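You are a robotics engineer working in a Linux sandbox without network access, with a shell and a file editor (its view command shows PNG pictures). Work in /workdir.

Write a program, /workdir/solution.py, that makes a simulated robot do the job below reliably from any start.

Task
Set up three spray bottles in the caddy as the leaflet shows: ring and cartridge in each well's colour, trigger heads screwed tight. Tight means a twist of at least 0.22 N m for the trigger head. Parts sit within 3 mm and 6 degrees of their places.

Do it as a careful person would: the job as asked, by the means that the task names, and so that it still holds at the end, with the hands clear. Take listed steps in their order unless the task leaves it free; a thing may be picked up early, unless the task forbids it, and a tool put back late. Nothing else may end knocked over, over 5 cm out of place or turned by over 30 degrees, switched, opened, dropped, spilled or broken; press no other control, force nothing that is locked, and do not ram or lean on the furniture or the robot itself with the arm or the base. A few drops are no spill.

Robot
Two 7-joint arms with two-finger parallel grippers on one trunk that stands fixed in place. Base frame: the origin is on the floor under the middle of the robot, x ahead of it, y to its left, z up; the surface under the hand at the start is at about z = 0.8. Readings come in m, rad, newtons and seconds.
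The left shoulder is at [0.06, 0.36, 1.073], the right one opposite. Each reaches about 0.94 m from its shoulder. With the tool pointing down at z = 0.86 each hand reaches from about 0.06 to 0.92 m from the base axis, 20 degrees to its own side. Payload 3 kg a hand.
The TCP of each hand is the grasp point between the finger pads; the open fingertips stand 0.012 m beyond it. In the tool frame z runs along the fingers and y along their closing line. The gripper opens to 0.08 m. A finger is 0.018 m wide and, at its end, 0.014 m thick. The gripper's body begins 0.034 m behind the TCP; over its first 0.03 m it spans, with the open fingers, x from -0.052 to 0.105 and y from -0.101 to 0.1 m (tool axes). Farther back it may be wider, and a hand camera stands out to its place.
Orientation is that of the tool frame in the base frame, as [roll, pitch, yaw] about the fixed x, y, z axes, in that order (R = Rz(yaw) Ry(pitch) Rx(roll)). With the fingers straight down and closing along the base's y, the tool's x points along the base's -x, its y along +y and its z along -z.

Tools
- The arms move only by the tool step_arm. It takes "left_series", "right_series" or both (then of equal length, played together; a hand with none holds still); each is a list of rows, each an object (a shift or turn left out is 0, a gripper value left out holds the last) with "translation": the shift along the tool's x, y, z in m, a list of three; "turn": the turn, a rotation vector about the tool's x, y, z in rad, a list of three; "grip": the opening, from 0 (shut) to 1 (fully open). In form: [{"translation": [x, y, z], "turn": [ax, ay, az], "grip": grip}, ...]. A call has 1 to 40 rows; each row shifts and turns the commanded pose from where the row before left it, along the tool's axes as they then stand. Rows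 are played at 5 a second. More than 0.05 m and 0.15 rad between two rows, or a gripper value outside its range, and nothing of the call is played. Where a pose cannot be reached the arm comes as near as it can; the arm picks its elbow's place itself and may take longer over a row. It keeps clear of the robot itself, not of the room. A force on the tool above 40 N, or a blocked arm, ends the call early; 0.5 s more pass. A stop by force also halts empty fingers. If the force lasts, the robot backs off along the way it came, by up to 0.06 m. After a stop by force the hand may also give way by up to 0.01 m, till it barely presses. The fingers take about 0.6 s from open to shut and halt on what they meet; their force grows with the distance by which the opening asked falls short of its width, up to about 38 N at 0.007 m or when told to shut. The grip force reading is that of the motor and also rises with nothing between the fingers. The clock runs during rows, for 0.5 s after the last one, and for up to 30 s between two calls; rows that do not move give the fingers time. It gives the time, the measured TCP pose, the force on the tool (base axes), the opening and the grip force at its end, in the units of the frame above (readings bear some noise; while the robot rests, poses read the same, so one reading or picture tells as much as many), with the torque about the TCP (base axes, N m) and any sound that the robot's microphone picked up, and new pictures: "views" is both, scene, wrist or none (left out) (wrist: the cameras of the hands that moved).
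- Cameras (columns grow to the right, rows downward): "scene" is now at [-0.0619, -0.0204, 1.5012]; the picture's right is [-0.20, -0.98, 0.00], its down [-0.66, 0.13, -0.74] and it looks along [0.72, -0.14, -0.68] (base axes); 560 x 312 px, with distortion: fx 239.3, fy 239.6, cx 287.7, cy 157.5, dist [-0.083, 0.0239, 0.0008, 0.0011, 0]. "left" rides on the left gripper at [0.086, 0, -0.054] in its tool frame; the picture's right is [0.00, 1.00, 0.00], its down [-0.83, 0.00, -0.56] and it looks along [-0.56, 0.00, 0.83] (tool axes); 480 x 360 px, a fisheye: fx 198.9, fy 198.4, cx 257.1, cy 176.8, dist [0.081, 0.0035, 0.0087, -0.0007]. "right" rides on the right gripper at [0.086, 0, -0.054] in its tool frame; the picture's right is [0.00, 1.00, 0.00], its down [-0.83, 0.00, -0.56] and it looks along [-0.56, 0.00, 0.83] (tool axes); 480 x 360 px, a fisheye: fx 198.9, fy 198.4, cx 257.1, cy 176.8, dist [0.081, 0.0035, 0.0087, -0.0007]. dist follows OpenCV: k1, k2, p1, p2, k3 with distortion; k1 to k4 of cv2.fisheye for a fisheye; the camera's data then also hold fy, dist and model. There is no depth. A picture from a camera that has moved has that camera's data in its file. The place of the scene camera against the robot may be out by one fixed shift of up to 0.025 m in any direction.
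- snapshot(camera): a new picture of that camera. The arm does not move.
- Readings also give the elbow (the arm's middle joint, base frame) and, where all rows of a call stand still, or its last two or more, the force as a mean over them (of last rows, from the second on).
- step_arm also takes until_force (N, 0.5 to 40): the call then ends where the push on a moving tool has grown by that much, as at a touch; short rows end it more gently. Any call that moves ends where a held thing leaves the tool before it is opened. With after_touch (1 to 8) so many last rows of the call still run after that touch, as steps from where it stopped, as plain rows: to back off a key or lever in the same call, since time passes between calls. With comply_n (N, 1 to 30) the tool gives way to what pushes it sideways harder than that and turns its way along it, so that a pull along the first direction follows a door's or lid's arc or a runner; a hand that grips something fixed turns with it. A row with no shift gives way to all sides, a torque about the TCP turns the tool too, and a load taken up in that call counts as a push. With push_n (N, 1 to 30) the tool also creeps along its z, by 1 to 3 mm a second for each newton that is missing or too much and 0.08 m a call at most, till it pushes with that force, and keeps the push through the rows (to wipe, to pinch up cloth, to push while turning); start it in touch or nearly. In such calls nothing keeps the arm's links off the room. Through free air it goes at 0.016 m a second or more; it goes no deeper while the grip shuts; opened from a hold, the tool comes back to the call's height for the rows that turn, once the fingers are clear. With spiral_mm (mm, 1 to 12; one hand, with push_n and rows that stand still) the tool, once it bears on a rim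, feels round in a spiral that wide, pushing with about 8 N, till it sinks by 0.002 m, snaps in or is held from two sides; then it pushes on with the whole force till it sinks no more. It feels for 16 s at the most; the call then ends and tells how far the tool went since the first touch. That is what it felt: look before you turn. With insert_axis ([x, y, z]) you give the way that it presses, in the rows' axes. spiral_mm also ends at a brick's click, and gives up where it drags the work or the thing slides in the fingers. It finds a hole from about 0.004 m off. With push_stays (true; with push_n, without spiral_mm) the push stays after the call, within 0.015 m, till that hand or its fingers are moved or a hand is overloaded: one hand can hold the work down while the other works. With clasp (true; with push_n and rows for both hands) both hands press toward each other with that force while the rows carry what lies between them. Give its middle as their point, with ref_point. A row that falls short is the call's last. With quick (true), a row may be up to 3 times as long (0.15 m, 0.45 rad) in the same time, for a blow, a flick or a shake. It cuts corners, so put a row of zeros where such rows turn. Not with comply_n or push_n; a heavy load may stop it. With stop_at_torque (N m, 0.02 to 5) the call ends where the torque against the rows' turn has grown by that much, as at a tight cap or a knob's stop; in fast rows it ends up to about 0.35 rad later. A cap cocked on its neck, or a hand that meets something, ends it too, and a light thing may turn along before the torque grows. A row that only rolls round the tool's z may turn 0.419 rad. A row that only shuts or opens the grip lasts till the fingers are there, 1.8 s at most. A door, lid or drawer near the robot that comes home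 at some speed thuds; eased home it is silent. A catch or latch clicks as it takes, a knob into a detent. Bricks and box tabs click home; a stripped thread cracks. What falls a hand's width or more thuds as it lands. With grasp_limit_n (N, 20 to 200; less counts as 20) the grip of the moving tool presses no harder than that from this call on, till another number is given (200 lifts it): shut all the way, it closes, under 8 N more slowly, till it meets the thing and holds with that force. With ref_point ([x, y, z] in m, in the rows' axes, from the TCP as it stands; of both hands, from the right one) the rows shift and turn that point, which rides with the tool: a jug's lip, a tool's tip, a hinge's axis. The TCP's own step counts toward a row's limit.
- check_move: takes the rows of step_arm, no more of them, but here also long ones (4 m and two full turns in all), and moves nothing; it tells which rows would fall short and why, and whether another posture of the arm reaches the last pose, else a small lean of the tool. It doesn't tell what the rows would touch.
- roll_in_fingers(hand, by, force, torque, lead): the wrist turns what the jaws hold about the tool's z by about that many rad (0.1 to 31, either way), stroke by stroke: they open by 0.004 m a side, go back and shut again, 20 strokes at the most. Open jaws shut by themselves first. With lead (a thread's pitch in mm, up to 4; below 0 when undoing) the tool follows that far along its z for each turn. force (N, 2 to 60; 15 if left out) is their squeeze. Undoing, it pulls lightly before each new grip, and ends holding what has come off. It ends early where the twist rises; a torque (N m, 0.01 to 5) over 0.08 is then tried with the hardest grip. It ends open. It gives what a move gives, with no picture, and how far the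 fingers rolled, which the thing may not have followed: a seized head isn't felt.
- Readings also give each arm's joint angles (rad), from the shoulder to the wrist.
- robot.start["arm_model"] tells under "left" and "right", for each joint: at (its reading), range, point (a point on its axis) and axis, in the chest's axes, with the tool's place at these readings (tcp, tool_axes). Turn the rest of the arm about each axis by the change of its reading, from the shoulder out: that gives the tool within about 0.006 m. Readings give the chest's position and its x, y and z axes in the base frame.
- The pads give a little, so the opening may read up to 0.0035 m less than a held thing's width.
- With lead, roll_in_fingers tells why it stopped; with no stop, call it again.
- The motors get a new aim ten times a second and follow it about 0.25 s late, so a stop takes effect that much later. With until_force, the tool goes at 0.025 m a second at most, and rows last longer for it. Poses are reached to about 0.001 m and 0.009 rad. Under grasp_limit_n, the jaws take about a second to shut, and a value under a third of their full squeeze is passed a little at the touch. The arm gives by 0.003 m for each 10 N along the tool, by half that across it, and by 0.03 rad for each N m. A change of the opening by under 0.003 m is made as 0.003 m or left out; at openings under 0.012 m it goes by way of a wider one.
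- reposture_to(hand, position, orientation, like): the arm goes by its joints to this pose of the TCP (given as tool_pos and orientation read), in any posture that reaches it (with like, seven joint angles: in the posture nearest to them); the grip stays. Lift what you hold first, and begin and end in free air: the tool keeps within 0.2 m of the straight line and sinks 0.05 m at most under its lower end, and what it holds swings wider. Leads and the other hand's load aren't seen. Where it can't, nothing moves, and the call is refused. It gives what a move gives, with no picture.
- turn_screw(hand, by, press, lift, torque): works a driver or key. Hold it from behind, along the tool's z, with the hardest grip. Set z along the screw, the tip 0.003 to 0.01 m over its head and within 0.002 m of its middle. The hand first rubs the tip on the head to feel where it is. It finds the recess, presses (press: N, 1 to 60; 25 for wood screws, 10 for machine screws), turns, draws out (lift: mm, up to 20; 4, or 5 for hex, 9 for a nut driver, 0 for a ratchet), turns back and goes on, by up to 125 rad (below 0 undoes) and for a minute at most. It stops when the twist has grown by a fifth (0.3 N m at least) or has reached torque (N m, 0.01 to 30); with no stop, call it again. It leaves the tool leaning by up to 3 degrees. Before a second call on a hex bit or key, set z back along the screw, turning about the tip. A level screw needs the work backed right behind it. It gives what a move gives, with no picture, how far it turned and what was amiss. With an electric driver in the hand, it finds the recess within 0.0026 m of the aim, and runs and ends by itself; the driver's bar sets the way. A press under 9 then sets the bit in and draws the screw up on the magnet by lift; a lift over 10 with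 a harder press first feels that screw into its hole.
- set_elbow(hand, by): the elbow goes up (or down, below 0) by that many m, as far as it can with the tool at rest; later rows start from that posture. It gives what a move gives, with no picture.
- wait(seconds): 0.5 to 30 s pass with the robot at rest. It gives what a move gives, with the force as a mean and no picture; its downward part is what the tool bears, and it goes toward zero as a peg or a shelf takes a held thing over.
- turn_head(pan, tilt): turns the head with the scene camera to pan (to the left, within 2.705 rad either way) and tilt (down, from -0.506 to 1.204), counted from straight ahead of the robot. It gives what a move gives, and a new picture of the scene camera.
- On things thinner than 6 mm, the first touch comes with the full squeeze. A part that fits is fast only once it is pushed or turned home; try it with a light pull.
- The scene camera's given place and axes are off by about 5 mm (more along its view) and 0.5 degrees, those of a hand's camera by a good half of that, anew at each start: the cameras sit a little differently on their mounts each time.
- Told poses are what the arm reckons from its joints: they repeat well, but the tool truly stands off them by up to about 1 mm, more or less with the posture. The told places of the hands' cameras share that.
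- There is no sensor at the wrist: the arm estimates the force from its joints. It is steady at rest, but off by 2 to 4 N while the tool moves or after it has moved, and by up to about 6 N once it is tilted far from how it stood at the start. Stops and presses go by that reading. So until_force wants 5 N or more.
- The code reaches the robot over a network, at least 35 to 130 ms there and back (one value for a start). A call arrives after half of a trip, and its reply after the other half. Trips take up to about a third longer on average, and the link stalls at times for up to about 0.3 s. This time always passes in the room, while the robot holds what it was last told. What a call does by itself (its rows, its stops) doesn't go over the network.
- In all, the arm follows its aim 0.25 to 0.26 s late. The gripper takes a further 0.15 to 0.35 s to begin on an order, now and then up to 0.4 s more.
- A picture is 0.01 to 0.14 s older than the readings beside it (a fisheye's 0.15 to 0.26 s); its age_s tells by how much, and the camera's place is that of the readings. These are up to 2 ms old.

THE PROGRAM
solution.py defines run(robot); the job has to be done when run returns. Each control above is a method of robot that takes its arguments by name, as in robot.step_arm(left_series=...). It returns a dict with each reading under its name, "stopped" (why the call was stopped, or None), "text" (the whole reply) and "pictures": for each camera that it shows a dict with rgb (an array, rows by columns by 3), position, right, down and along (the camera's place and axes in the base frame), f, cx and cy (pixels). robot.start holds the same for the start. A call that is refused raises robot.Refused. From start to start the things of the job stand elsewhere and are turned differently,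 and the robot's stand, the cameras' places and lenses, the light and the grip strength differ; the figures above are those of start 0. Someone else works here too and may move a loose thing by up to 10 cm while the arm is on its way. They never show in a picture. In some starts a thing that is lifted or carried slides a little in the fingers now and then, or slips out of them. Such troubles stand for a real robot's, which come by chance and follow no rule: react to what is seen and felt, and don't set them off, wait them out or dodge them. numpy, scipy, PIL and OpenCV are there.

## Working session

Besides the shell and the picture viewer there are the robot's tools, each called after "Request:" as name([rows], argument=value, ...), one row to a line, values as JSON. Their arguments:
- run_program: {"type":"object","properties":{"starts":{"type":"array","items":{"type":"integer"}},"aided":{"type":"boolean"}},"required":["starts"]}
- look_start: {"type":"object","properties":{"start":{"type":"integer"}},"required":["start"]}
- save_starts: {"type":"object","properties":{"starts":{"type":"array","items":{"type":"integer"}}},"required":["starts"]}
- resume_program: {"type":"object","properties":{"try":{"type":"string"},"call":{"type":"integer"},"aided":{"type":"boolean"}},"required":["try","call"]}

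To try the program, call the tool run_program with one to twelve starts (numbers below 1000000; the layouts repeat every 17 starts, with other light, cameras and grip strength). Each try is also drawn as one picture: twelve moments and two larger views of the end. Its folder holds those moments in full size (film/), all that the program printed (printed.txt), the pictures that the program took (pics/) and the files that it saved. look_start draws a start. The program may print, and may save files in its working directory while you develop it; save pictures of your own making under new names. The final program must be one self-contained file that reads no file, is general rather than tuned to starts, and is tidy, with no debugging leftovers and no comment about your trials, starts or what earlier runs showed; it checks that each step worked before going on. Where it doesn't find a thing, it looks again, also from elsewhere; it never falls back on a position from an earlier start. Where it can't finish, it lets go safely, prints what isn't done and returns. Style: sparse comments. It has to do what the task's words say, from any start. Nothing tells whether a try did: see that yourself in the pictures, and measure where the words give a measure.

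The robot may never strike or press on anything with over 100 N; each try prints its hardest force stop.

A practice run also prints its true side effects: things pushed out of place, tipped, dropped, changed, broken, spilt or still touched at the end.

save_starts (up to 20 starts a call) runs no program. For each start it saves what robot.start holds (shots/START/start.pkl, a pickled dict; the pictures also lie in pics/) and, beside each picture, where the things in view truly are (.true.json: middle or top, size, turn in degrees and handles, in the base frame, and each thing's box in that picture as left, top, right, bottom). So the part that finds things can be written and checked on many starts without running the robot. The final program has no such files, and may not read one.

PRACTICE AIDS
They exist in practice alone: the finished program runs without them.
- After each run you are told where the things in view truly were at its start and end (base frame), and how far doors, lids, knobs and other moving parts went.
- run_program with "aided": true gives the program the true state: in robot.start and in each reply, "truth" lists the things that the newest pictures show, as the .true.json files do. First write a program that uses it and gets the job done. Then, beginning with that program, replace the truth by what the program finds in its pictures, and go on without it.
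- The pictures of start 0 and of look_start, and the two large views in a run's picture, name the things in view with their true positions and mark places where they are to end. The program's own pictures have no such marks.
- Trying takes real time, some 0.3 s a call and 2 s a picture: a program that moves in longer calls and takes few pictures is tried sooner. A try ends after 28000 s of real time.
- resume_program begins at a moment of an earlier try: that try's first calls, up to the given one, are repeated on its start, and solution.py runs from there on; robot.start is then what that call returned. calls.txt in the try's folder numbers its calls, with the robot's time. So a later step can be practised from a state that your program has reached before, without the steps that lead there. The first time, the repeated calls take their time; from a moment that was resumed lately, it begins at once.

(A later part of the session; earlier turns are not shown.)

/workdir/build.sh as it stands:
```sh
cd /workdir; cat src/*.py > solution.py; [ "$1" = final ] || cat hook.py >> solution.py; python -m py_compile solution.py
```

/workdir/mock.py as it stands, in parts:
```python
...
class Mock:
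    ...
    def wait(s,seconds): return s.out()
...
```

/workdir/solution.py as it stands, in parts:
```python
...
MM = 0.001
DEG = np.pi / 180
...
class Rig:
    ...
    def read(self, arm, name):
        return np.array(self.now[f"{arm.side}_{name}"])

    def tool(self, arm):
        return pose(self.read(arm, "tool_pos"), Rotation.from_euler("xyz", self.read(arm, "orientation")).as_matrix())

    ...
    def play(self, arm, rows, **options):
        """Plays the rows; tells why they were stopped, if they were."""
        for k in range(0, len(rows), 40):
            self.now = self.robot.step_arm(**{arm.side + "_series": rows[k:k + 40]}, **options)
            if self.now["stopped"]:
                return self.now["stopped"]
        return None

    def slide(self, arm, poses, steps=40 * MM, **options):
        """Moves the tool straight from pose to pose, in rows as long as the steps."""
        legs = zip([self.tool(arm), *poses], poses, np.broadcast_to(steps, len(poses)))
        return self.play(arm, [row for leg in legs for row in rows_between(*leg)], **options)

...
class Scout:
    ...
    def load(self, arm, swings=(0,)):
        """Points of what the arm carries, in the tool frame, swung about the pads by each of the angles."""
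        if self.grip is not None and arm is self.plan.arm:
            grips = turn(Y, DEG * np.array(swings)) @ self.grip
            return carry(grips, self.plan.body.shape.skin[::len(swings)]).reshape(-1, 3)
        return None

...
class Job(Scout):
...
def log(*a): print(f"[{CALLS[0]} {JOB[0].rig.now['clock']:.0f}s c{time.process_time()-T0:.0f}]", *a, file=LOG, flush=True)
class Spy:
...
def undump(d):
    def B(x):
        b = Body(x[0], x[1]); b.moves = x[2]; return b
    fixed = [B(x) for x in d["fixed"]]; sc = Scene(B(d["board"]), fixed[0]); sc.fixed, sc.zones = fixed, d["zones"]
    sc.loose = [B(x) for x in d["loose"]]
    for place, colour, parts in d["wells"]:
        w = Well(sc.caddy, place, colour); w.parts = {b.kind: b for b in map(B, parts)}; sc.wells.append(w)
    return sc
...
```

```bash
cd /workdir; grep -n "PLAN\|TROUBLE\|BUG\|enter\|SCREW" runs/029_start28/log.txt | tail -n 42 | cut -c1-230
```

```text
51:[192 441s c145]   enter left -0.4 w42.9 err[ 0.1  0.9 -0.6] tilt 0/0 yaw 119.0
53:[196 447s c146] PLAN blue ring [  62 -367    6] -> well [-35   0  91] right cost 3 rough False w44 o58 z14 tilt 0/0
57:[212 477s c147]   enter left -1.5 w42.9 err[-0.3  0.7 -1. ] tilt 0/0 yaw -41.0
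59:[216 483s c154] PLAN red cartridge [-149  -47   25] -> well [-35 101  88] right cost 2 rough False w28 o42 z48 tilt 0/0
63:[230 516s c156]   enter left -1.1 w26.1 err[-1.3 -0.6 -0.6] tilt 0/1 yaw 54.0
65:[234 522s c159] PLAN blue cartridge [ 154 -325   24] -> well [-36  -1  88] right cost 3 rough False w28 o42 z48 tilt 15/15
69:[247 549s c160]   enter left -0.1 w26.1 err[-0.3  0.4 -0.1] tilt 0/0 yaw 95.0
71:[251 554s c161] PLAN green cartridge [-113  288   12] -> well [ -34 -100   88] right cost 6 rough False w28 o42 z48 tilt 4/90
76:[266 587s c162]   enter left -0.6 w25.7 err[ 0.2  0.5 -0.6] tilt 0/0 yaw 32.0
78:[270 593s c167] PLAN head [ -10 -248   24] -> stand [ -34 -101   18] right cost 8 rough False w36 o45 z103 tilt 16/85
85:[292 647s c176]   enter left 2.0 w34.7 err[0.2 0.1 1.1] tilt 1/0 yaw -89.0
88:[296 653s c177] PLAN head [-48 -98  96] -> well [-34   0  18] right cost 1 rough False w21 o44 z149 tilt 0/0
95:[312 690s c180]   enter left 122.0 w19.1 err[-2.2  1.4  0.7] tilt 2/0 yaw 168.0
101:[316 698s c182]   enter left 120.4 w19.1 err[ 0.3  0.7 -0.6] tilt 2/2 yaw 169.0
107:[320 707s c183]   enter left 122.9 w19.1 err[-0.8 -1.2  1.4] tilt 2/0 yaw 169.0
113:[324 715s c185]   enter left 123.3 w19.1 err[ 0.4 -0.8  1.3] tilt 0/2 yaw 169.0
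114:[325 717s c185] TROUBLE the head does not go into its place
120:[331 728s c190]   enter left 123.0 w19.1 err[-0.4 -0.3  1. ] tilt 0/2 yaw 169.0
126:[335 738s c193]   enter left 122.3 w19.1 err[0.3 1.4 0.9] tilt 1/2 yaw 169.0
132:[339 747s c196]   enter left 122.5 w19.1 err[0.6 1.  0.7] tilt 0/1 yaw 169.0
138:[343 756s c198]   enter left 122.9 w19.1 err[-0.2 -0.2  0.7] tilt 1/1 yaw 169.0
139:[344 758s c198] TROUBLE the head does not go into its place
145:[350 769s c202]   enter left 123.2 w19.1 err[-0.2 -0.4  1.4] tilt 1/2 yaw 169.0
151:[354 778s c205]   enter left 124.3 w19.1 err[-0.2 -4.7  0.3] tilt 4/2 yaw 169.0
157:[358 787s c208]   enter left 124.5 w19.1 err[ 2.1 -3.7  0.8] tilt 2/5 yaw 169.0
163:[362 797s c211]   enter left 120.4 w19.1 err[ 3.1  3.8 -0.8] tilt 7/5 yaw 169.0
164:[363 798s c211] TROUBLE the head does not go into its place
170:[369 809s c214]   enter left 119.8 w19.1 err[ 1.1  5.4 -1.8] tilt 2/3 yaw 169.0
177:[373 818s c217]   enter left 122.8 w19.1 err[-0.4 -0.   1.7] tilt 4/2 yaw 169.0
183:[377 827s c220]   enter left 123.2 w19.1 err[-2.  -0.1  1.1] tilt 2/2 yaw 169.0
189:[381 837s c222]   enter left 119.7 w19.1 err[ 0.   1.7 -1.1] tilt 2/2 yaw 169.0
190:[382 838s c222] TROUBLE the head does not go into its place
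197:[393 860s c227]   enter left 37.2 w19.1 err[0.1 0.3 0.7] tilt 1/0 yaw 135.0
204:[402 879s c230]   enter left 37.7 w19.1 err[-1.2 -0.7  0.3] tilt 1/0 yaw 135.0
211:[411 899s c234]   enter left 37.6 w19.1 err[ 0.3 -0.4  0.1] tilt 1/1 yaw 135.0
218:[420 918s c238]   enter left 38.2 w19.1 err[2.1 1.9 1.4] tilt 2/1 yaw 135.0
219:[421 921s c238] TROUBLE the head does not go into its place
226:[430 940s c243]   enter left 37.7 w19.1 err[ 0.2 -0.1  0.6] tilt 2/3 yaw 135.0
233:[439 961s c247]   enter left 37.8 w19.1 err[1.  0.8 0.6] tilt 0/1 yaw 135.0
240:[448 982s c252]   enter left 37.9 w19.1 err[-1.4 -1.5  1.1] tilt 2/1 yaw 135.0
247:[457 1001s c256]   enter left 37.7 w19.1 err[0.2 0.3 0.9] tilt 1/1 yaw 135.0
249:[458 1004s c256] TROUBLE the head does not go into its place
```

View /workdir/runs/029_start28/film.png

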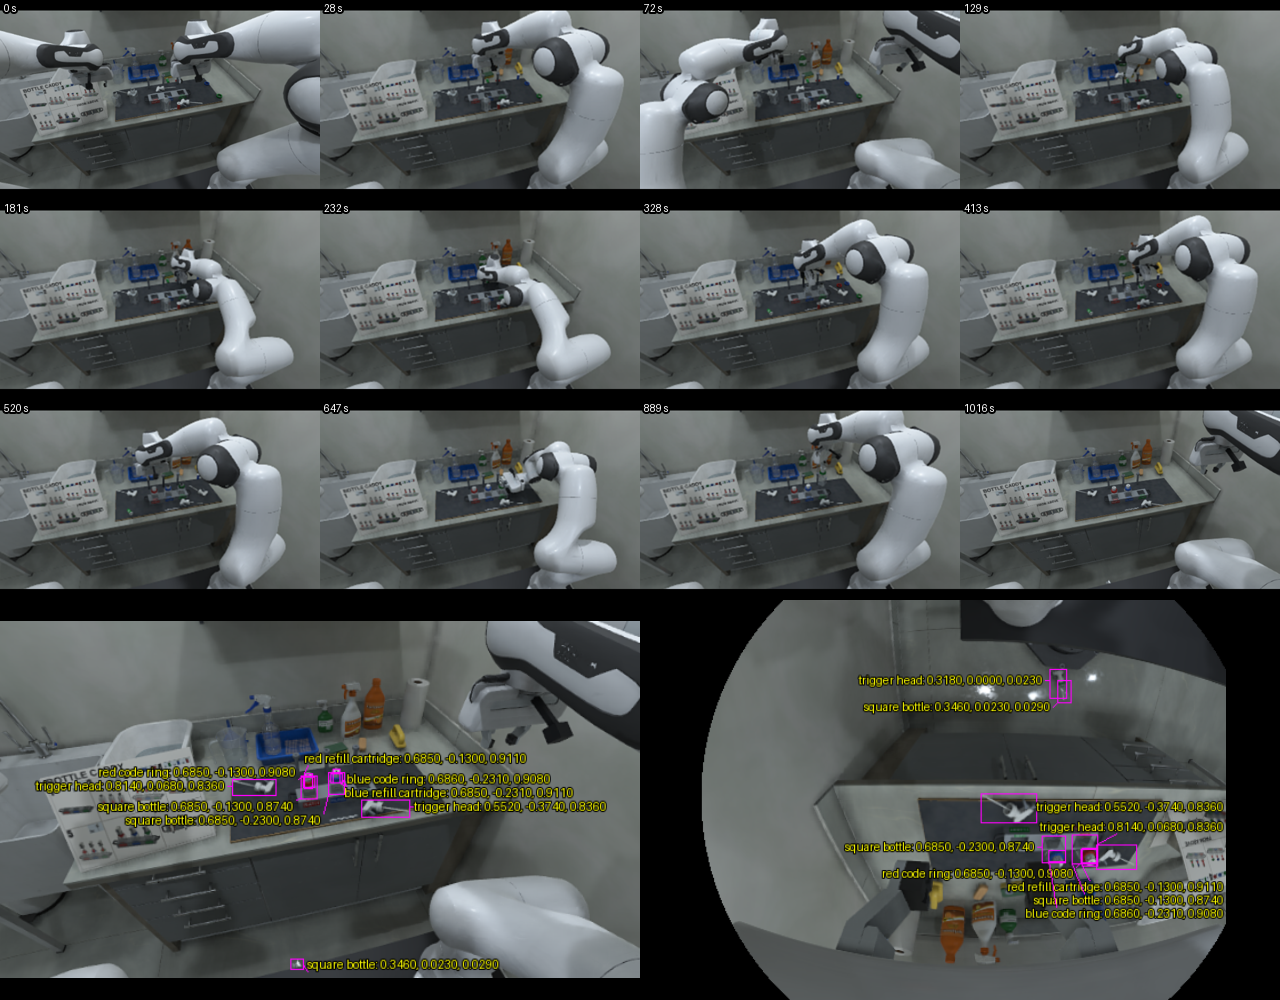

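```bash
cd /workdir; for s in 31 1 2 9 3 17 21; do echo == $s; grep "PLAN head\|TROUBLE\|BUG\|enter.*w\(3[45]\|19\|18\|20\)\.\|SCREW\|refused" runs/029_start$s/log.txt | head -n 26 | sed 's/ rough False//; s/ c[0-9]*\]/]/; s/  */ /g' | cut -c1-125; done
```

```text
== 31
[90 205s] refused reposture_to it found no way there; nothing moved
[238 499s] PLAN head [ 41 261 25] -> stand [ 115 -120 4] right cost 4 w36 o45 z103 tilt 17/85
[257 552s] enter left -0.5 w34.7 err[-0.1 0.4 0.6] tilt 0/0 yaw -106.0
[261 561s] PLAN head [ 102 -113 81] -> well [-34 -1 18] right cost 1 w21 o44 z149 tilt 0/0
[279 605s] enter left 0.9 w19.1 err[-0.5 0. -0.1] tilt 0/0 yaw 169.0
[279 605s] SCREW from -101.1 z0.9790 j7 -1.02
[292 647s] SCREWED to -11.0
[296 653s] PLAN head [155 -96 13] -> stand [ 115 -120 4] right cost 18 w36 o45 z103 tilt 15/87
[319 717s] enter left -0.5 w34.5 err[-0.1 0.5 0.9] tilt 1/1 yaw -104.0
[323 722s] PLAN head [ 103 -114 81] -> well [-36 99 18] right cost 5 w21 o44 z149 tilt 0/0
[342 768s] enter left 1.3 w19.1 err[-0. -0.4 0.2] tilt 0/0 yaw 169.0
[342 768s] SCREW from -100.9 z0.9788 j7 -0.82
[357 809s] SCREWED to -10.4
[361 815s] PLAN head [39 67 25] -> mat [ -25 -175 39] right cost 13 rough True w4 o19 z43 tilt 27/25
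[383 874s] PLAN head [ 42 -214 24] -> stand [ 115 -120 4] right cost 3 w36 o45 z103 tilt 16/85
[402 921s] enter left -0.7 w34.7 err[0.3 0.2 0.9] tilt 0/0 yaw -105.0
[406 927s] PLAN head [ 103 -114 81] -> well [ -35 -100 18] right cost 9 w21 o44 z149 tilt 0/0
[425 971s] enter left 0.9 w19.1 err[-0.4 -0.4 0.2] tilt 0/0 yaw 169.0
[425 971s] SCREW from -101.0 z0.9787 j7 -1.21
[439 1010s] SCREWED to -8.8
== 1
[43 67s] PLAN head [ 92 -34 25] -> mat [-205 -252 39] right cost 19 rough True w4 o15 z66 tilt 22/23
[234 465s] PLAN head [-130 -264 24] -> stand [ 115 -120 4] right cost 4 w36 o45 z103 tilt 16/85
[257 523s] enter left 0.0 w34.7 err[-0.1 0.3 0.6] tilt 1/1 yaw -104.0
[261 532s] PLAN head [ 103 -115 81] -> well [-35 0 18] right cost 1 w21 o44 z149 tilt 0/0
[281 578s] enter left 1.2 w19.1 err[ 0.5 0.1 -0. ] tilt 0/0 yaw 169.0
[281 578s] SCREW from -100.8 z0.9786 j7 -1.15
[294 617s] SCREWED to -8.0
[298 623s] PLAN head [ 38 262 25] -> stand [-35 100 18] left cost 11 w36 o45 z103 tilt 15/87
[321 676s] enter left 1.0 w34.7 err[-0.2 -0.2 -0.6] tilt 1/1 yaw 75.0
[325 682s] PLAN head [-23 96 95] -> well [-35 101 18] right cost 5 w21 o44 z149 tilt 0/0
[342 726s] enter left 1.6 w19.1 err[-0.3 0.7 0.3] tilt 0/0 yaw 169.0
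[342 726s] SCREW from -101.0 z0.9786 j7 -0.96
[355 767s] SCREWED to -14.9
[359 774s] PLAN head [-152 -109 24] -> mat [ -45 -175 39] right cost 8 w36 o45 z103 tilt 3/4
[372 806s] enter left -0.5 w35.0 err[ 1.1 0.3 -0.4] tilt 101/100 yaw -41.0
[376 812s] PLAN head [ 22 -214 24] -> stand [ 115 -120 4] right cost 4 w36 o45 z103 tilt 16/85
[395 861s] enter left -1.1 w34.7 err[-0.5 0.1 0.4] tilt 1/0 yaw -104.0
[399 867s] PLAN head [ 102 -116 81] -> well [ -34 -100 18] right cost 9 w21 o44 z149 tilt 0/0
[419 910s] enter left 1.1 w19.1 err[ 0.4 -0.3 0. ] tilt 0/0 yaw 169.0
[419 910s] SCREW from -101.0 z0.9786 j7 -1.34
[431 954s] SCREWED to -10.0
== 2
[46 73s] PLAN head [153 -35 25] -> mat [-133 -127 39] right cost 15 rough True w4 o15 z18 tilt 2/1
[257 511s] PLAN head [ -84 -187 24] -> stand [ 116 -119 4] right cost 4 w36 o45 z103 tilt 16/85
[277 563s] enter left -0.4 w35.1 err[-0. 0.6 0.3] tilt 0/0 yaw -104.0
[281 570s] PLAN head [ 102 -116 81] -> well [-35 -1 18] right cost 1 w21 o44 z149 tilt 0/0
[301 617s] enter left 1.2 w18.9 err[0.1 0.9 0.6] tilt 0/0 yaw 169.0
[301 617s] SCREW from -101.4 z0.9785 j7 -1.05
[315 658s] SCREWED to -12.1
[319 664s] PLAN head [ -66 -395 24] -> stand [ 116 -119 4] right cost 9 w36 o45 z103 tilt 23/85
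[334 706s] enter left -1.9 w34.9 err[ 0.2 0.2 -0.1] tilt 1/1 yaw -120.0
[338 712s] PLAN head [ 104 -112 81] -> well [-35 99 18] right cost 5 w21 o44 z149 tilt 0/0
[356 756s] enter left 0.8 w18.9 err[-0.6 1.1 0. ] tilt 0/0 yaw 169.0
[356 756s] SCREW from -101.1 z0.9788 j7 -0.89
[369 797s] SCREWED to -12.9
[373 804s] PLAN head [ 116 -164 25] -> stand [ 116 -119 4] right cost 10 w36 o45 z103 tilt 19/82
[394 858s] enter left -0.0 w35.1 err[0.4 0.6 0.6] tilt 1/0 yaw -104.0
[398 867s] PLAN head [ 103 -116 81] -> well [-34 -99 18] right cost 9 w21 o44 z149 tilt 0/0
[418 912s] enter left 1.3 w18.9 err[ 0.7 0.9 -0.1] tilt 0/0 yaw 169.0
[418 912s] SCREW from -100.9 z0.9784 j7 -1.24
[431 952s] SCREWED to -9.4
== 9
[219 443s] PLAN head [-148 -12 26] -> stand [ 115 -120 4] right cost 6 w36 o45 z103 tilt 27/85
[228 464s] refused reposture_to it found no way there; nothing moved
[239 497s] enter left 0.3 w34.7 err[-0.2 0.1 -0.5] tilt 1/1 yaw -90.0
[243 507s] PLAN head [ 101 -119 82] -> well [-35 0 18] right cost 1 w21 o44 z149 tilt 0/0
[264 556s] enter left 1.0 w18.3 err[ 0.4 -0. 0.7] tilt 1/1 yaw 169.0
[264 556s] SCREW from -101.0 z0.9796 j7 -0.87
[280 599s] SCREWED to -12.3
[284 606s] PLAN head [ 124 -189 35] -> mat [-174 -207 39] right cost 9 rough True w4 o17 z74 tilt 10/29
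[303 661s] PLAN head [-125 -269 24] -> stand [ 115 -120 4] right cost 4 w36 o45 z103 tilt 16/85
[323 712s] enter left -0.8 w34.7 err[0.2 0.4 0.1] tilt 0/0 yaw -105.0
[327 721s] PLAN head [ 103 -115 81] -> well [-34 101 18] right cost 5 w21 o44 z149 tilt 0/0
[346 765s] enter left 0.6 w18.3 err[0.2 0.5 0.1] tilt 1/1 yaw 169.0
[346 765s] SCREW from -100.8 z0.9795 j7 -0.71
[362 808s] SCREWED to -9.2
[366 815s] PLAN head [ 51 -410 8] -> mat [ -85 -212 39] right cost 10 w36 o45 z102 tilt 13/6
[376 845s] enter left 0.0 w34.6 err[ 1.1 -0.2 1.3] tilt 101/100 yaw -14.0
[380 851s] PLAN head [ -9 -226 24] -> stand [ 115 -120 4] right cost 4 w36 o45 z103 tilt 16/85
[400 900s] enter left 0.3 w34.6 err[-0.3 -0.1 0.1] tilt 0/0 yaw -105.0
[404 909s] PLAN head [ 103 -116 81] -> well [-35 -98 18] right cost 9 w21 o44 z149 tilt 0/0
[422 952s] enter left 0.9 w18.3 err[0.2 0.3 0.4] tilt 0/0 yaw 169.0
[422 952s] SCREW from -100.9 z0.9797 j7 -1.03
[435 991s] SCREWED to -8.1
== 3
[208 434s] TROUBLE the red cartridge is no longer where it was
[261 542s] PLAN head [ 150 -217 23] -> mat [ -80 -209 39] right cost 10 rough True w36 o50 z103 tilt 6/13
[274 600s] enter left -1.6 w35.0 err[-16.8 -20.8 7.2] tilt 101/90 yaw 48.0
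[278 609s] TROUBLE the head is not where it was put
[291 630s] PLAN head [ -28 -264 24] -> stand [ 115 -120 4] right cost 4 w36 o45 z103 tilt 17/85
[309 680s] enter left -0.5 w35.0 err[25.6 -7.2 1.3] tilt 1/1 yaw -106.0
[313 686s] PLAN head [ 127 -123 82] -> well [-34 -1 18] right cost 0 w21 o44 z149 tilt 0/0
[330 724s] enter left 0.6 w18.5 err[ 5.7 22.8 -0.1] tilt 0/1 yaw -12.0
[330 724s] SCREW from -101.1 z0.9798 j7 -1.13
[348 770s] SCREWED to -8.5
[352 777s] PLAN head [-160 107 25] -> mat [ -85 -215 39] right cost 9 rough True w4 o18 z72 tilt 29/29
[370 830s] PLAN head [ -20 -254 24] -> stand [ 115 -120 4] right cost 4 w36 o45 z103 tilt 16/85
[391 884s] enter left -1.1 w34.7 err[ 0.5 -0.2 0.4] tilt 1/0 yaw -105.0
[395 890s] PLAN head [ 103 -116 82] -> well [-34 100 18] right cost 5 w21 o44 z149 tilt 0/0
[417 955s] enter left 7.3 w18.2 err[-0.3 -0.6 0.6] tilt 0/0 yaw 169.0
[426 976s] enter left 37.8 w18.2 err[-1.9 -1.4 1.1] tilt 3/1 yaw 168.0
[435 995s] enter left 37.1 w18.2 err[-1.2 1.7 0.6] tilt 1/2 yaw 169.0
[444 1016s] enter left 37.6 w18.2 err[-0.7 -3.2 1.4] tilt 4/2 yaw 169.0
[445 1018s] TROUBLE the head does not go into its place
[456 1040s] enter left 37.8 w18.2 err[-0.8 0.2 1.1] tilt 2/4 yaw 169.0
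[465 1060s] enter left 37.2 w18.2 err[-2.5 -2.1 0.1] tilt 2/2 yaw 169.0
[474 1082s] enter left -0.7 w18.2 err[ 0.4 1.4 -1.8] tilt 4/4 yaw 169.0
[474 1082s] SCREW from -100.6 z0.9856 j7 -0.96
[491 1133s] SCREWED to -12.7
[495 1139s] PLAN head [103 237 24] -> mat [ -65 -212 39] right cost 13 w36 o45 z100 tilt 13/14
[508 1171s] enter left 0.3 w35.0 err[ 1.3 -0.6 -0. ] tilt 101/101 yaw -19.0
== 17
[44 70s] PLAN head [ 99 -55 25] -> mat [ 11 -286 39] right cost 48 rough True w4 o23 z68 tilt 5/27
[63 144s] TROUBLE the head is not where it was put
[112 254s] TROUBLE the left arm did not get there (stopped (left hand): the held thing left the tool; the commanded pose is n
[169 380s] TROUBLE the bottle is not where it was put
[321 666s] PLAN head [ -68 -310 24] -> stand [-36 -98 18] right cost 9 w36 o45 z103 tilt 17/85
[339 711s] enter left 0.9 w34.6 err[ 0.2 0.3 -0.2] tilt 1/1 yaw -75.0
[343 717s] PLAN head [ -50 -100 95] -> well [-35 2 18] right cost 1 w21 o44 z149 tilt 0/0
[359 754s] enter left 120.7 w18.5 err[ 0.5 -0.7 -0.7] tilt 1/1 yaw 168.0
[363 763s] enter left 120.8 w18.5 err[-0. 0.4 -0.4] tilt 1/1 yaw 169.0
[367 773s] enter left 121.2 w18.5 err[ 0.7 -0.3 0.2] tilt 1/0 yaw 169.0
[371 782s] enter left 121.2 w18.5 err[-0.4 -0.7 -0.5] tilt 1/1 yaw 169.0
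[372 784s] TROUBLE the head does not go into its place
[378 794s] enter left 121.2 w18.5 err[ 0.3 -0.9 -0.7] tilt 0/1 yaw 169.0
[382 804s] enter left 120.8 w18.5 err[-0.2 -0.1 -0.2] tilt 1/1 yaw 169.0
[386 813s] enter left 120.9 w18.5 err[-0.5 -0.5 0.1] tilt 0/0 yaw 169.0
[390 822s] enter left 121.0 w18.5 err[ 0.8 -1.1 0.2] tilt 1/0 yaw 169.0
[391 824s] TROUBLE the head does not go into its place
[397 835s] enter left 121.0 w18.5 err[-1. 0.9 0.5] tilt 2/1 yaw 169.0
[401 844s] enter left 121.0 w18.5 err[-0.5 0. -0.6] tilt 2/1 yaw 169.0
[405 853s] enter left 121.2 w18.5 err[ 0.3 -0.1 -0.1] tilt 1/1 yaw 169.0
[409 862s] enter left 122.2 w18.5 err[0.1 0.1 1.2] tilt 1/0 yaw 169.0
[410 864s] TROUBLE the head does not go into its place
[416 874s] enter left 122.4 w18.5 err[0.5 0.4 0.7] tilt 0/1 yaw 169.0
[420 883s] enter left 122.5 w18.5 err[0.4 0.5 0.7] tilt 0/1 yaw 169.0
[424 892s] enter left 123.6 w18.5 err[-2.7 -1.5 0.3] tilt 3/1 yaw 169.0
[428 901s] enter left 119.4 w18.5 err[ 0.9 1. -1.3] tilt 3/4 yaw 169.0
== 21
[44 70s] PLAN head [156 5 24] -> mat [ 125 -308 39] right cost 58 rough True w59 o80 z132 tilt 12/13
[53 121s] TROUBLE the fingers missed the head
[68 149s] PLAN head [153 20 25] -> mat [ 145 -308 39] right cost 79 rough True w59 o80 z130 tilt 12/11
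[75 200s] TROUBLE the right hand was stopped or lost its part on the way up
[83 216s] TROUBLE the head slipped out of the fingers
[284 643s] TROUBLE the red cartridge is no longer where it was
[370 821s] PLAN head [ -3 371 24] -> mat [-92 370 39] left cost 14 rough True w4 o19 z74 tilt 13/27
[389 881s] PLAN head [-95 290 24] -> stand [ -35 -101 18] right cost 9 w36 o45 z103 tilt 16/85
[408 932s] enter left 0.8 w34.6 err[ 0.5 0.9 -0.5] tilt 1/1 yaw -89.0
[412 938s] PLAN head [-48 -99 96] -> well [-36 1 18] right cost 1 w21 o44 z149 tilt 0/0
[428 975s] enter left 120.8 w19.0 err[ 0.2 -0.4 -0.2] tilt 0/0 yaw 170.0
[432 983s] enter left 121.0 w19.0 err[-0.2 0.3 -0. ] tilt 0/0 yaw 169.0
[436 992s] enter left 121.3 w19.0 err[-1.2 1. -0. ] tilt 2/0 yaw 169.0
[440 1002s] enter left 120.9 w19.0 err[-0.5 -0. -0.9] tilt 2/2 yaw 169.0
[441 1003s] TROUBLE the head does not go into its place
[447 1013s] enter left 120.7 w19.0 err[ 0.6 0.5 -0.4] tilt 0/0 yaw 169.0
[451 1021s] enter left 121.4 w19.0 err[-1.3 1.9 0.6] tilt 2/0 yaw 169.0
[455 1031s] enter left 120.8 w19.0 err[ 0.1 -0.4 -0.5] tilt 2/2 yaw 169.0
[459 1040s] enter left 121.4 w19.0 err[-2.4 -2.9 -1.1] tilt 2/1 yaw 169.0
[460 1042s] TROUBLE the head does not go into its place
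[466 1052s] enter left 119.8 w19.0 err[ 0.5 1.3 -1. ] tilt 3/3 yaw 169.0
[470 1060s] enter left 123.0 w19.0 err[-3.3 -2.5 0.2] tilt 5/0 yaw 169.0
[474 1069s] enter left 122.9 w19.0 err[-0.8 1.4 1.8] tilt 4/5 yaw 169.0
[478 1078s] enter left 123.1 w19.0 err[-1.9 -2.3 0.9] tilt 3/2 yaw 169.0
[479 1080s] TROUBLE the head does not go into its place
[485 1091s] enter left 122.9 w19.0 err[-1. 1. 1.] tilt 2/4 yaw 169.0
```

```bash
cd /workdir; sed -n 288,308p runs/029_start28/calls.txt | cut -c1-170; cat ex/e20.py | head -40; cat hook.py
```

```text
288 635.2 s step_arm
289 637.2 s step_arm
290 638.4 s wait
291 638.5 s snapshot
292 646.8 s step_arm
293 648.7 s step_arm
294 652.3 s step_arm
295 653.4 s wait
296 653.5 s snapshot
297 655.7 s reposture_to
298 657.9 s reposture_to
299 660.1 s reposture_to
300 662.3 s reposture_to
301 664.5 s reposture_to
302 665.6 s reposture_to
303 666.7 s wait
304 666.8 s snapshot
305 670.8 s step_arm
306 672.5 s step_arm
307 678.2 s step_arm
308 680.4 s reposture_to

def run(robot):
    import pickle
    spy = Spy(robot); job = JOB[0] = Job(spy); rig = job.rig; arm = job.arms[0]
    ST, SH = pickle.load(open("/workdir/runs/026_start11/dev.pkl", "rb"))
    job.park(job.arms[1]); job.park(arm)
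    job.scene = undump(ST[0]); H = SH[79]["tool"]
    def rep(tag, T, r=None): log(tag, "stop" if r else "ok", diff(rig.tool(arm), T), rig.read(arm, "wrist_force"), rig.read(arm, "torque").round(2).tolist(), rig.joints(arm).round(2).tolist(), f"spare {arm.spare_reach(rig.tool(arm)[None])[0]*1000:.0f}")
    for spare in (45, 25, 12, 3):
        T = pose((0, 0, 0.16)) @ H
        for _ in range(5): T = pose(((arm.spare_reach(T[None])[0] - spare * MM), 0, 0)) @ T
        job.travel(arm, T, arm.solve(T[None])[0][0]); rig.now = spy.wait(seconds=0.5); rep(f"A{spare} at", T)
        for f, step in ((10, 40), (5, 40), (5, 2)):
            D = shift(Z, -0.06) @ T
            rep(f" down f{f} s{step}", D, rig.slide(arm, [D], step * MM, until_force=f))
            rep(f" up", T, rig.slide(arm, [T], step * MM, until_force=f))
    H = pose((0.004, 0, 0)) @ H
    job.travel(arm, H, arm.solve(H[None])[0][0]); rig.now = spy.wait(seconds=0.5); rep("B at", H)
    T = H; f0 = None
    for dz in [20, 15, 10] + [3] * 8:
        T = shift(Z, -dz * MM) @ T
        r = rig.play(arm, rows_between(rig.tool(arm), T, 3 * MM) + [{}, {}], until_force=8); rep(f" z{(T[2,3]-MAT)*1000:.0f} gap {job.scene.world().gaps(rig.tool(arm)[None], 0.08)[0]*1000:.0f}", T, r)
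        if dz == 20: rig.grip(arm, 0.028)
        if r: break
    rig.look(arm)
    rep(" up", H, rig.slide(arm, [H], until_force=12))
    pickle.dump((STATES, SHOTS), open("dev.pkl", "wb"))


# ======== dev hooks
import os, pickle, time, traceback
np.set_printoptions(suppress=True, linewidth=200, precision=1)
LOG = open("log.txt", "w"); SHOTS = []; STATES = []; CALLS = [0]; JOB = [None]; T0 = time.process_time()
def log(*a): print(f"[{CALLS[0]} {JOB[0].rig.now['clock']:.0f}s c{time.process_time()-T0:.0f}]", *a, file=LOG, flush=True)
class Spy:
    def __init__(s, r): s.r, s.start, s.Refused, s.last = r, r.start, r.Refused, None
    def __getattr__(s, k):
        def f(**a):
            CALLS[0] += 1
            try: s.last = getattr(s.r, k)(**a)
            except s.Refused as e: log("  refused", k, str(e)[:100]); raise
            extra = [l[:110] for l in s.last["text"].split("\n") if "sound" in l or "heard" in l]
            if "spiral_mm" in a: log("  spiral", s.last["text"][:300].replace("\n", " "))
            if s.last["stopped"] or extra: log("  stop:", k, (s.last["stopped"] or "")[:90].replace("the force on the tool changed by as much as was asked", "F"), *extra)
            return s.last
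        return f
def rel(p): return np.round((p[:3] - JOB[0].scene.board.T[:3, 3]) * 1000).astype(int)
def truth_err(b):
    tr = JOB[0].rig.robot.last.get("truth") or []
    key = {"caddy": "bottle caddy", "board": "bottle caddy board", "bottle": "square bottle", "head": "trigger head"}.get(b.name)
    if b.name == "post": return ""
    tr = [t for t in tr if (t["name"] == key if key else t["name"].startswith(b.name.split()[0]) and t["name"].endswith(b.kind))]
    if not tr: return ""
    t = min(tr, key=lambda t: np.linalg.norm(b.centre - t["centre"]))
    d = (b.centre - t["centre"]) * 1000
    return f"err{d[:2] if b.name == 'board' else d} tilt {lean(b.T)/DEG:.0f}/{t['tilt']} yaw {t['yaw']}"
def diff(a, b):
    return f"{(a[:3, 3] - b[:3, 3]) * 1000} {rotvec(a[:3, :3] @ b[:3, :3].T) / DEG}"
def hook(cls, name):
    def deco(f):
        old = getattr(cls, name); setattr(cls, name, lambda self, *a, **k: f(old, self, *a, **k))
    return deco
def dump(job):
    sc = job.scene; B = lambda b: (b.name, b.T.copy(), b.moves)
    return dict(call=CALLS[0], board=B(sc.board), fixed=[B(b) for b in sc.fixed], loose=[B(b) for b in sc.loose], zones=sc.zones,
                wells=[(w.place, w.colour, [B(b) for b in w.parts.values()]) for w in sc.wells], mounts=[a.mount.copy() for a in job.arms], seats=[job.rig.seats[a] for a in job.arms])
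def undump(d):
    def B(x):
        b = Body(x[0], x[1]); b.moves = x[2]; return b
    fixed = [B(x) for x in d["fixed"]]; sc = Scene(B(d["board"]), fixed[0]); sc.fixed, sc.zones = fixed, d["zones"]
    sc.loose = [B(x) for x in d["loose"]]
    for place, colour, parts in d["wells"]:
        w = Well(sc.caddy, place, colour); w.parts = {b.kind: b for b in map(B, parts)}; sc.wells.append(w)
    return sc
@hook(Rig, "look")
def _(old, self, arm):
    v = old(self, arm); r = self.robot.last; p = dict(r["pictures"][arm.side]); job = JOB[0]
    p["rgb"] = cv2.imencode(".png", np.asarray(p["rgb"]))[1]
    SHOTS.append(dict(picture=p, tool=v.tool, width=self.width(arm), hand=arm.side, seat=self.seats[arm], call=CALLS[0], truth=r.get("truth"), scene=job.scene and dump(job),
                      held=job.held() and (job.plan.body.name, job.grip.copy())))
    return v
@hook(Job, "choose")
def _(old, self):
    STATES.append(dump(self)); pickle.dump((STATES, SHOTS), open("dev.pkl", "wb"))
    p = old(self); T, P = p.pick @ p.hold, p.place @ p.shut
    log(f"PLAN {p.body.name} {rel(p.body.centre)} -> {p.goal.kind} {rel(p.place[:, 3])} {p.arm.side} cost {p.cost:.0f} rough {p.rough} w{p.width*1000:.0f} o{p.opening*1000:.0f} z{p.hold[2,3]*1000:.0f} tilt {180-lean(T)/DEG:.0f}/{180-lean(P)/DEG:.0f}")
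    return p
@hook(Scout, "find_parts")
def _(old, self, *a):
    old(self, *a); sc = self.scene
    log("FOUND", *[f"{b.name[0]}{b.kind[0].upper()}{rel(b.centre)[:2]}t{lean(b.T)/DEG:.0f}:{b.score:.2f}" for b in sc.loose], "missing", sc.missing(), "fixed", len(sc.fixed))
@hook(Scout, "sighted")
def _(old, self, body, views, *a):
    s = old(self, body, views, *a)
    log(f"  track {body.name} #{len(SHOTS)-1} s{s.score:.2f}", f"d{(s.centre - body.centre)[:2]*1000} {rotvec(s.T[:3,:3]@body.T[:3,:3].T)[2]/DEG:.1f}", truth_err(s))
    return s
PATIENCE = 5
@hook(Job, "seen_grip")
def _(old, self, view, *a):
    g = old(self, view, *a); b = self.plan.body.at(view.tool @ g); head = b.kind == "head"
    log(f"  grip #{len(SHOTS)-1} w{self.rig.width(self.plan.arm)*1000:.1f} s{support(Body('held head', b.T) if head else b,[view],within=1.5):.2f}", f"tube {support(Body('tube', b.T),[view]):.2f}" * (head and a == (True,)), diff(g, self.grip), truth_err(b))
    return g
@hook(Job, "screw")
def _(old, self, well):
    arm = self.plan.arm; h = lambda: wrap(heading((inv(well.seat("head")) @ self.rig.tool(arm) @ self.grip)[:3, 0])) / DEG
    log(f"  SCREW from {h():.1f} z{self.rig.tool(arm)[2,3]:.4f} j7 {self.rig.joints(arm)[6]:.2f}"); r = old(self, well); log(f"  SCREWED to {h():.1f}"); return r
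@hook(Job, "enter")
def _(old, self, plan, T, off):
    b = plan.body.at(self.rig.tool(plan.arm) @ self.grip); e = truth_err(b); old(self, plan, T, off)
    log(f"  enter left {(self.rig.tool(plan.arm) - T)[2, 3] * 1000:.1f} w{self.rig.width(plan.arm)*1000:.1f}", e)
@hook(Job, "make_fast")
def _(old, self, well): log("FAST", well.top.name); old(self, well)
@hook(Job, "step")
def _(old, self, doubt):
    try: old(self, doubt)
    except Trouble: raise
    except Exception: log("BUG", traceback.format_exc()); print("BUG"); raise
@hook(Rig, "slide")
def _(old, self, arm, poses, *a, **k):
    r = old(self, arm, poses, *a, **k)
    if r or apart(self.tool(arm), poses[-1])[0] > 1.5 * MM: log("  slide off", diff(self.tool(arm), poses[-1]), self.read(arm, "wrist_force"))
    return r
@hook(Job, "twist")
def _(old, self, arm, *a, **k):
    r = old(self, arm, *a, **k); log(f"  twist {r[0]/DEG:.0f} z{self.rig.tool(arm)[2,3]:.4f} tq {self.rig.read(arm,'torque')[2]:.2f} w{self.rig.width(arm)*1000:.1f}"); return r
@hook(Job, "tighten")
def _(old, self, arm):
    c = CALLS[0]; r = old(self, arm); log(f"  tighten {r} steps {CALLS[0]-c} tq {self.rig.read(arm,'torque')[2]:.2f}"); return r
_init = Trouble.__init__
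def _t(self, *a): _init(self, *a); log("TROUBLE", *a)
Trouble.__init__ = _t
def run(robot):
    spy = Spy(robot)
    if "arm_model" not in robot.start:
        import glob
        name, call = open("/workdir/resume.txt").read().split(); start = pickle.load(open(f"/workdir/runs/{name}/start.pkl", "rb"))
        spy.start = start; job = JOB[0] = Job(spy); job.rig.now = robot.start; CALLS[0] = int(call)
        d = [d for d in pickle.load(open(f"/workdir/runs/{name}/dev.pkl", "rb"))[0] if d["call"] == int(call)][0]
        job.scene = undump(d)
        for arm, m, k in zip(job.arms, d["mounts"], d["seats"]): arm.mount[:] = m; job.rig.seats[arm] = k
    else:
        start = {k: v for k, v in robot.start.items() if k != "pictures"}; start["pictures"] = {h: {k: v for k, v in p.items() if k != "rgb"} for h, p in robot.start["pictures"].items()}; job = JOB[0] = Job(spy)
    pickle.dump(start, open("start.pkl", "wb"))
    try: job.run(); log("END")
    except Exception: log(traceback.format_exc()); print(traceback.format_exc()[-600:])
    finally: pickle.dump((STATES, SHOTS), open("dev.pkl", "wb"))
```

```bash
cd /workdir; cat > ex/base.py <<'E'

def setup(robot, name, call):
    spy = Spy(robot); spy.start = pickle.load(open(f"/workdir/runs/{name}/start.pkl", "rb")); job = JOB[0] = Job(spy); job.rig.now = robot.start
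    d = [d for d in pickle.load(open(f"/workdir/runs/{name}/dev.pkl", "rb"))[0] if d["call"] <= call][-1]
    job.scene = undump(d)
    for arm, m, k in zip(job.arms, d["mounts"], d["seats"]): arm.mount[:] = m; job.rig.seats[arm] = k
    return spy, job, job.rig
def near_truth(spy, p, cam="right", r=0.04):
    tr = spy.snapshot(camera=cam).get("truth") or []
    return [(t["name"].split()[-1][:4], round(t["centre"][2] * 1000, 1), t["yaw"]) for t in tr if np.linalg.norm(np.subtract(t["centre"], p)[:2]) < r and "caddy" not in t["name"]]
E
cat > ex/e21.py <<'E'
def run(robot):
    spy, job, rig = setup(robot, "029_start28", 306); arm = job.arms[0]
    z0 = rig.tool(arm)[2, 3]; p = rig.tool(arm)[:3, 3]
    def state(tag):
        rig.now = spy.wait(seconds=0.5)
        log(tag, f"dz {(rig.tool(arm)[2,3]-z0)*1000:.1f} F", rig.read(arm, "wrist_force").round(1).tolist(), "tq", rig.read(arm, "torque")[2].round(3), near_truth(spy, p))
    def to(dz, **k):
        T = rig.tool(arm); T[2, 3] = z0 + dz * MM; return rig.slide(arm, [T], 4 * MM, **k)
    def test(tag, back=0):
        to(18); state(tag + " lifted"); to(back)
    state("start"); test("base"); state("down")
    rig.play(arm, [{"turn": [0, 0, -5 * DEG]}] * 3); state("ccw15"); test("ccw15")
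    rig.play(arm, [{"turn": [0, 0, -5 * DEG]}] * 6); state("ccw45"); test("ccw45")
    rig.play(arm, [{"turn": [0, 0, -5 * DEG], "translation": [0, 0, -0.0005]}] * 6); state("ccw75 up3"); test("ccw75 up3", 3)
    for dz in (1, 0, -0.7, -1.4, -2.2, -3):
        to(dz); state(f"to {dz}"); test(f"after {dz}", 3)
    rig.play(arm, [{"turn": [0, 0, -5 * DEG], "translation": [0, 0, 0]}] * 3); state("ccw15 at 3"); test("ccw15 at 3", 1)
    rig.play(arm, [{}] * 4, push_n=10); state("pushed")
    rig.play(arm, [{"turn": [0, 0, -5 * DEG]}] * 12, push_n=8); state("ccw60 pushed"); test("ccw60 pushed", 1)
    rig.play(arm, [{}] * 4, push_n=10); state("pushed")
    rig.play(arm, [{"turn": [0, 0, 5 * DEG]}] * 12, push_n=8); state("cw60 pushed")
    rig.play(arm, [{"turn": [0, 0, -5 * DEG], "translation": [0, 0, -0.0003]}] * 20); state("ccw100 up6"); test("ccw100 up6", 5)
E
sh build.sh; cat ex/base.py ex/e21.py >> solution.py
```

```text
(no output)
```

Request:
resume_program(try="029_start28", call=306, aided=true)

```text
start 28: the program ran to its end; ended at 771 s after 101 calls; force stops 0; side effects: caddy head1 is still touched; picture: runs/030_start28/film.png
truly, at the start (base frame, m): square bottle middle [0.583, -0.19, 0.87], turned -51.0 degrees; red code ring middle [0.889, -0.372, 0.815], turned 143.0 degrees; red refill cartridge middle [0.571, -0.278, 0.836], turned 79.0 degrees; square bottle middle [0.706, 0.136, 0.87], turned -118.0 degrees; blue code ring middle [0.782, -0.597, 0.818], turned -103.0 degrees; blue refill cartridge middle [0.874, -0.555, 0.836], turned 25.0 degrees; square bottle middle [0.71, 0.015, 0.87], turned 143.0 degrees; green code ring middle [0.611, -0.618, 0.818], turned -179.0 degrees; green refill cartridge middle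 [0.906, -0.287, 0.812], turned -88.0 degrees; trigger head middle [0.814, 0.068, 0.836], turned -115.0 degrees; trigger head middle [0.771, -0.236, 0.836], turned 67.0 degrees; trigger head middle [0.57, -0.368, 0.836], turned 54.0 degrees; bottle caddy leaflet middle [0.67, 0.428, 0.933], turned -82.0 degrees; bottle caddy middle [0.685, -0.23, 0.833], turned -90.0 degrees; bottle caddy board middle [0.72, -0.23, 0.863], turned -90.0 degrees
truly, at the end (base frame, m): square bottle middle [0.687, -0.33, 0.874], turned 59.0 degrees; red code ring middle [0.521, -0.22, 0.908], turned 175.0 degrees; red refill cartridge middle [0.521, -0.219, 0.911], turned 111.0 degrees; square bottle middle [0.521, -0.22, 0.874], turned 147.0 degrees; blue code ring middle [0.604, -0.275, 0.908], turned 17.0 degrees; blue refill cartridge middle [0.604, -0.275, 0.911], turned 150.0 degrees; square bottle middle [0.604, -0.275, 0.874], turned -123.0 degrees; green code ring middle [0.687, -0.33, 0.909], turned -43.0 degrees; green refill cartridge middle [0.686, -0.33, 0.912], turned 95.0 degrees; trigger head middle [0.814, 0.068, 0.836], turned -115.0 degrees; trigger head middle [0.682, -0.342, 0.914], turned -18.0 degrees; trigger head middle [0.563, -0.382, 0.836], turned 57.0 degrees; bottle caddy middle [0.604, -0.275, 0.833], turned -33.0 degrees; bottle caddy board middle [0.72, -0.23, 0.863], turned -90.0 degrees; sponge middle [0.99, -0.31, 0.816]; nail brush middle [1.0, -0.44, 0.817], turned -20.0 degrees
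truly, parts that move: blue trigger turns from 0 (shut) to 30 (open) degrees: -0 at the start, -0 to -0 on the way, -0 at the end; top drawer slides from 0 (shut) to 475 (open) mm: 0 at the start, 0 to 0 on the way, 0 at the end; left double base unit door turns from 0 (shut) to 108 (open) degrees: 0 at the start, 0 to 0 on the way, 0 at the end; right double base unit door turns from 0 (shut) to 108 (open) degrees: 0 at the start, 0 to 0 on the way, 0 at the end
```

```bash
cd /workdir; sed 's/ c[0-9]*\]/]/; s/np.float64//g' runs/030_start28/log.txt | cut -c1-200
```

```text
[2 674s] start dz 0.0 F [-0.4, 0.3, 0.6] tq 0.1 [('bott', 874.0, 0.0), ('ring', 909.0, -107.0), ('cart', 912.0, 30.0), ('head', 909.0, -89.0)]
[5 677s] base lifted dz 17.8 F [0.5, -0.7, -4.0] tq -0.11 [('bott', 892.0, 0.0), ('ring', 926.0, -107.0), ('cart', 929.0, 30.0), ('head', 926.0, -90.0)]
[8 680s] down dz -0.2 F [-0.4, -0.7, 1.6] tq -0.01 [('bott', 874.0, 0.0), ('ring', 909.0, -107.0), ('cart', 912.0, 30.0), ('head', 908.0, -89.0)]
[11 682s] ccw15 dz -0.2 F [-0.4, -0.7, 1.2] tq -0.47 [('bott', 874.0, 11.0), ('ring', 909.0, -96.0), ('cart', 912.0, 41.0), ('head', 908.0, -76.0)]
[14 685s] ccw15 lifted dz 17.9 F [0.6, 0.0, -0.6] tq -0.16 [('bott', 874.0, 9.0), ('ring', 908.0, -96.0), ('cart', 911.0, 41.0), ('head', 926.0, -75.0)]
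[18 690s] ccw45 dz 0.1 F [-0.5, 1.7, -1.0] tq -0.25 [('bott', 874.0, 38.0), ('ring', 909.0, -67.0), ('cart', 912.0, 70.0), ('head', 908.0, -46.0)]
[21 692s] ccw45 lifted dz 18.5 F [0.6, 0.1, -2.8] tq -0.07 [('bott', 874.0, 36.0), ('ring', 908.0, -67.0), ('cart', 911.0, 70.0), ('head', 927.0, -45.0)]
[25 697s] ccw75 up3 dz 2.0 F [1.4, 0.1, -1.0] tq -0.07 [('bott', 876.0, 62.0), ('ring', 910.0, -41.0), ('cart', 913.0, 96.0), ('head', 910.0, -19.0)]
[28 700s] ccw75 up3 lifted dz 17.8 F [0.4, -0.2, -2.3] tq -0.06 [('bott', 874.0, 57.0), ('ring', 909.0, -46.0), ('cart', 912.0, 93.0), ('head', 926.0, -18.0)]
[32 704s] to 1 dz 1.1 F [2.7, -1.2, 0.5] tq -0.15 [('bott', 875.0, 58.0), ('ring', 910.0, -45.0), ('cart', 913.0, 95.0), ('head', 909.0, -18.0)]
[35 706s] after 1 lifted dz 17.9 F [0.3, 0.9, -3.7] tq -0.25 [('bott', 892.0, 58.0), ('ring', 926.0, -45.0), ('cart', 929.0, 95.0), ('head', 926.0, -18.0)]
[39 710s] to 0 dz 0.6 F [1.8, -1.2, 1.7] tq 0.21 [('bott', 874.0, 57.0), ('ring', 909.0, -45.0), ('cart', 912.0, 95.0), ('head', 909.0, -18.0)]
[42 713s] after 0 lifted dz 18.5 F [2.8, -0.3, -2.9] tq -0.02 [('bott', 892.0, 58.0), ('ring', 927.0, -45.0), ('cart', 930.0, 95.0), ('head', 927.0, -18.0)]
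[46 716s] to -0.7 dz 0.5 F [2.2, 0.3, 3.6] tq -0.09 [('bott', 874.0, 57.0), ('ring', 909.0, -45.0), ('cart', 912.0, 95.0), ('head', 909.0, -18.0)]
[47 718s]   slide off [-0.5  0.2 -1.8] [-0.1 -0.   0. ] [ 0.6 -1.1 -2.8]
[49 719s] after -0.7 lifted dz 16.3 F [0.4, -0.9, -2.9] tq -0.2 [('bott', 890.0, 58.0), ('ring', 925.0, -45.0), ('cart', 928.0, 95.0), ('head', 924.0, -18.0)]
[51 722s]   slide off [ 0.7 -0.1  1.9] [0.  0.4 0.1] [ 1.8 -1.5  4.1]
[53 723s] to -1.4 dz 0.5 F [1.9, -1.6, 4.3] tq -0.06 [('bott', 874.0, 58.0), ('ring', 909.0, -45.0), ('cart', 912.0, 95.0), ('head', 909.0, -18.0)]
[54 724s]   slide off [-0.2 -0.1 -2.4] [0. 0. 0.] [-0.3 -0.5 -2. ]
[56 726s] after -1.4 lifted dz 15.6 F [-0.5, -0.4, -2.1] tq -0.22 [('bott', 890.0, 58.0), ('ring', 924.0, -45.0), ('cart', 927.0, 95.0), ('head', 924.0, -18.0)]
[58 728s]   slide off [-0.1  0.3  2.4] [0. 0. 0.] [ 1.6 -0.3  5.4]
[60 729s] to -2.2 dz 0.2 F [1.8, -0.2, 5.9] tq -0.13 [('bott', 874.0, 58.0), ('ring', 909.0, -45.0), ('cart', 912.0, 95.0), ('head', 908.0, -18.0)]
[61 731s]   slide off [ 0.1 -0.2 -2.2] [-0.1  0.  -0. ] [ 0.3 -1.1 -2.7]
[63 732s] after -2.2 lifted dz 15.7 F [0.2, -1.1, -2.7] tq -0.09 [('bott', 890.0, 58.0), ('ring', 924.0, -45.0), ('cart', 927.0, 95.0), ('head', 924.0, -18.0)]
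[65 735s]   slide off [-0.1  0.2  3.5] [-0.  -0.1  0. ] [ 1.3 -1.   6.7]
[67 736s] to -3 dz 0.5 F [1.2, -0.9, 7.2] tq 0.12 [('bott', 874.0, 57.0), ('ring', 909.0, -45.0), ('cart', 912.0, 95.0), ('head', 908.0, -18.0)]
[68 738s]   slide off [-0.2  0.1 -4.1] [ 0.1  0.1 -0. ] [ 1.   0.  -0.8]
[70 739s] after -3 lifted dz 13.8 F [1.1, -0.1, -0.7] tq -0.13 [('bott', 888.0, 58.0), ('ring', 922.0, -45.0), ('cart', 925.0, 95.0), ('head', 922.0, -18.0)]
[74 742s] ccw15 at 3 dz 3.5 F [0.4, -0.3, 0.6] tq 0.16 [('bott', 878.0, 58.0), ('ring', 912.0, -45.0), ('cart', 915.0, 95.0), ('head', 912.0, -18.0)]
[77 745s] ccw15 at 3 lifted dz 17.5 F [1.7, -0.9, -2.3] tq -0.09 [('bott', 891.0, 58.0), ('ring', 926.0, -45.0), ('cart', 929.0, 95.0), ('head', 926.0, -18.0)]
[81 749s] pushed dz 0.2 F [2.6, -1.0, 9.4] tq 0.08 [('bott', 874.0, 57.0), ('ring', 909.0, -45.0), ('cart', 912.0, 95.0), ('head', 908.0, -18.0)]
[84 751s] ccw60 pushed dz 0.2 F [2.7, -0.9, 9.4] tq 0.07 [('bott', 874.0, 57.0), ('ring', 909.0, -45.0), ('cart', 912.0, 95.0), ('head', 908.0, -18.0)]
[85 753s]   slide off [ 0.1 -0.2 -3.7] [0.1 0.2 0.1] [ 2.  -1.  -2.7]
[87 754s] ccw60 pushed lifted dz 14.0 F [1.9, -0.9, -2.8] tq -0.17 [('bott', 888.0, 58.0), ('ring', 922.0, -45.0), ('cart', 925.0, 95.0), ('head', 922.0, -18.0)]
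[91 758s] pushed dz 0.0 F [1.0, 0.3, 9.9] tq 0.3 [('bott', 874.0, 57.0), ('ring', 909.0, -45.0), ('cart', 912.0, 95.0), ('head', 908.0, -18.0)]
[94 762s] cw60 pushed dz -0.4 F [1.9, 1.0, 6.3] tq -0.17 [('bott', 874.0, 56.0), ('ring', 909.0, -47.0), ('cart', 912.0, 93.0), ('head', 908.0, -78.0)]
[97 767s] ccw100 up6 dz 0.4 F [0.2, 0.2, 1.1] tq -0.09 [('bott', 874.0, 59.0), ('ring', 909.0, -43.0), ('cart', 912.0, 97.0), ('head', 909.0, -18.0)]
[100 770s] ccw100 up6 lifted dz 16.8 F [0.1, -0.8, -1.9] tq -0.13 [('bott', 874.0, 59.0), ('ring', 908.0, -43.0), ('cart', 911.0, 96.0), ('head', 925.0, -18.0)]
```

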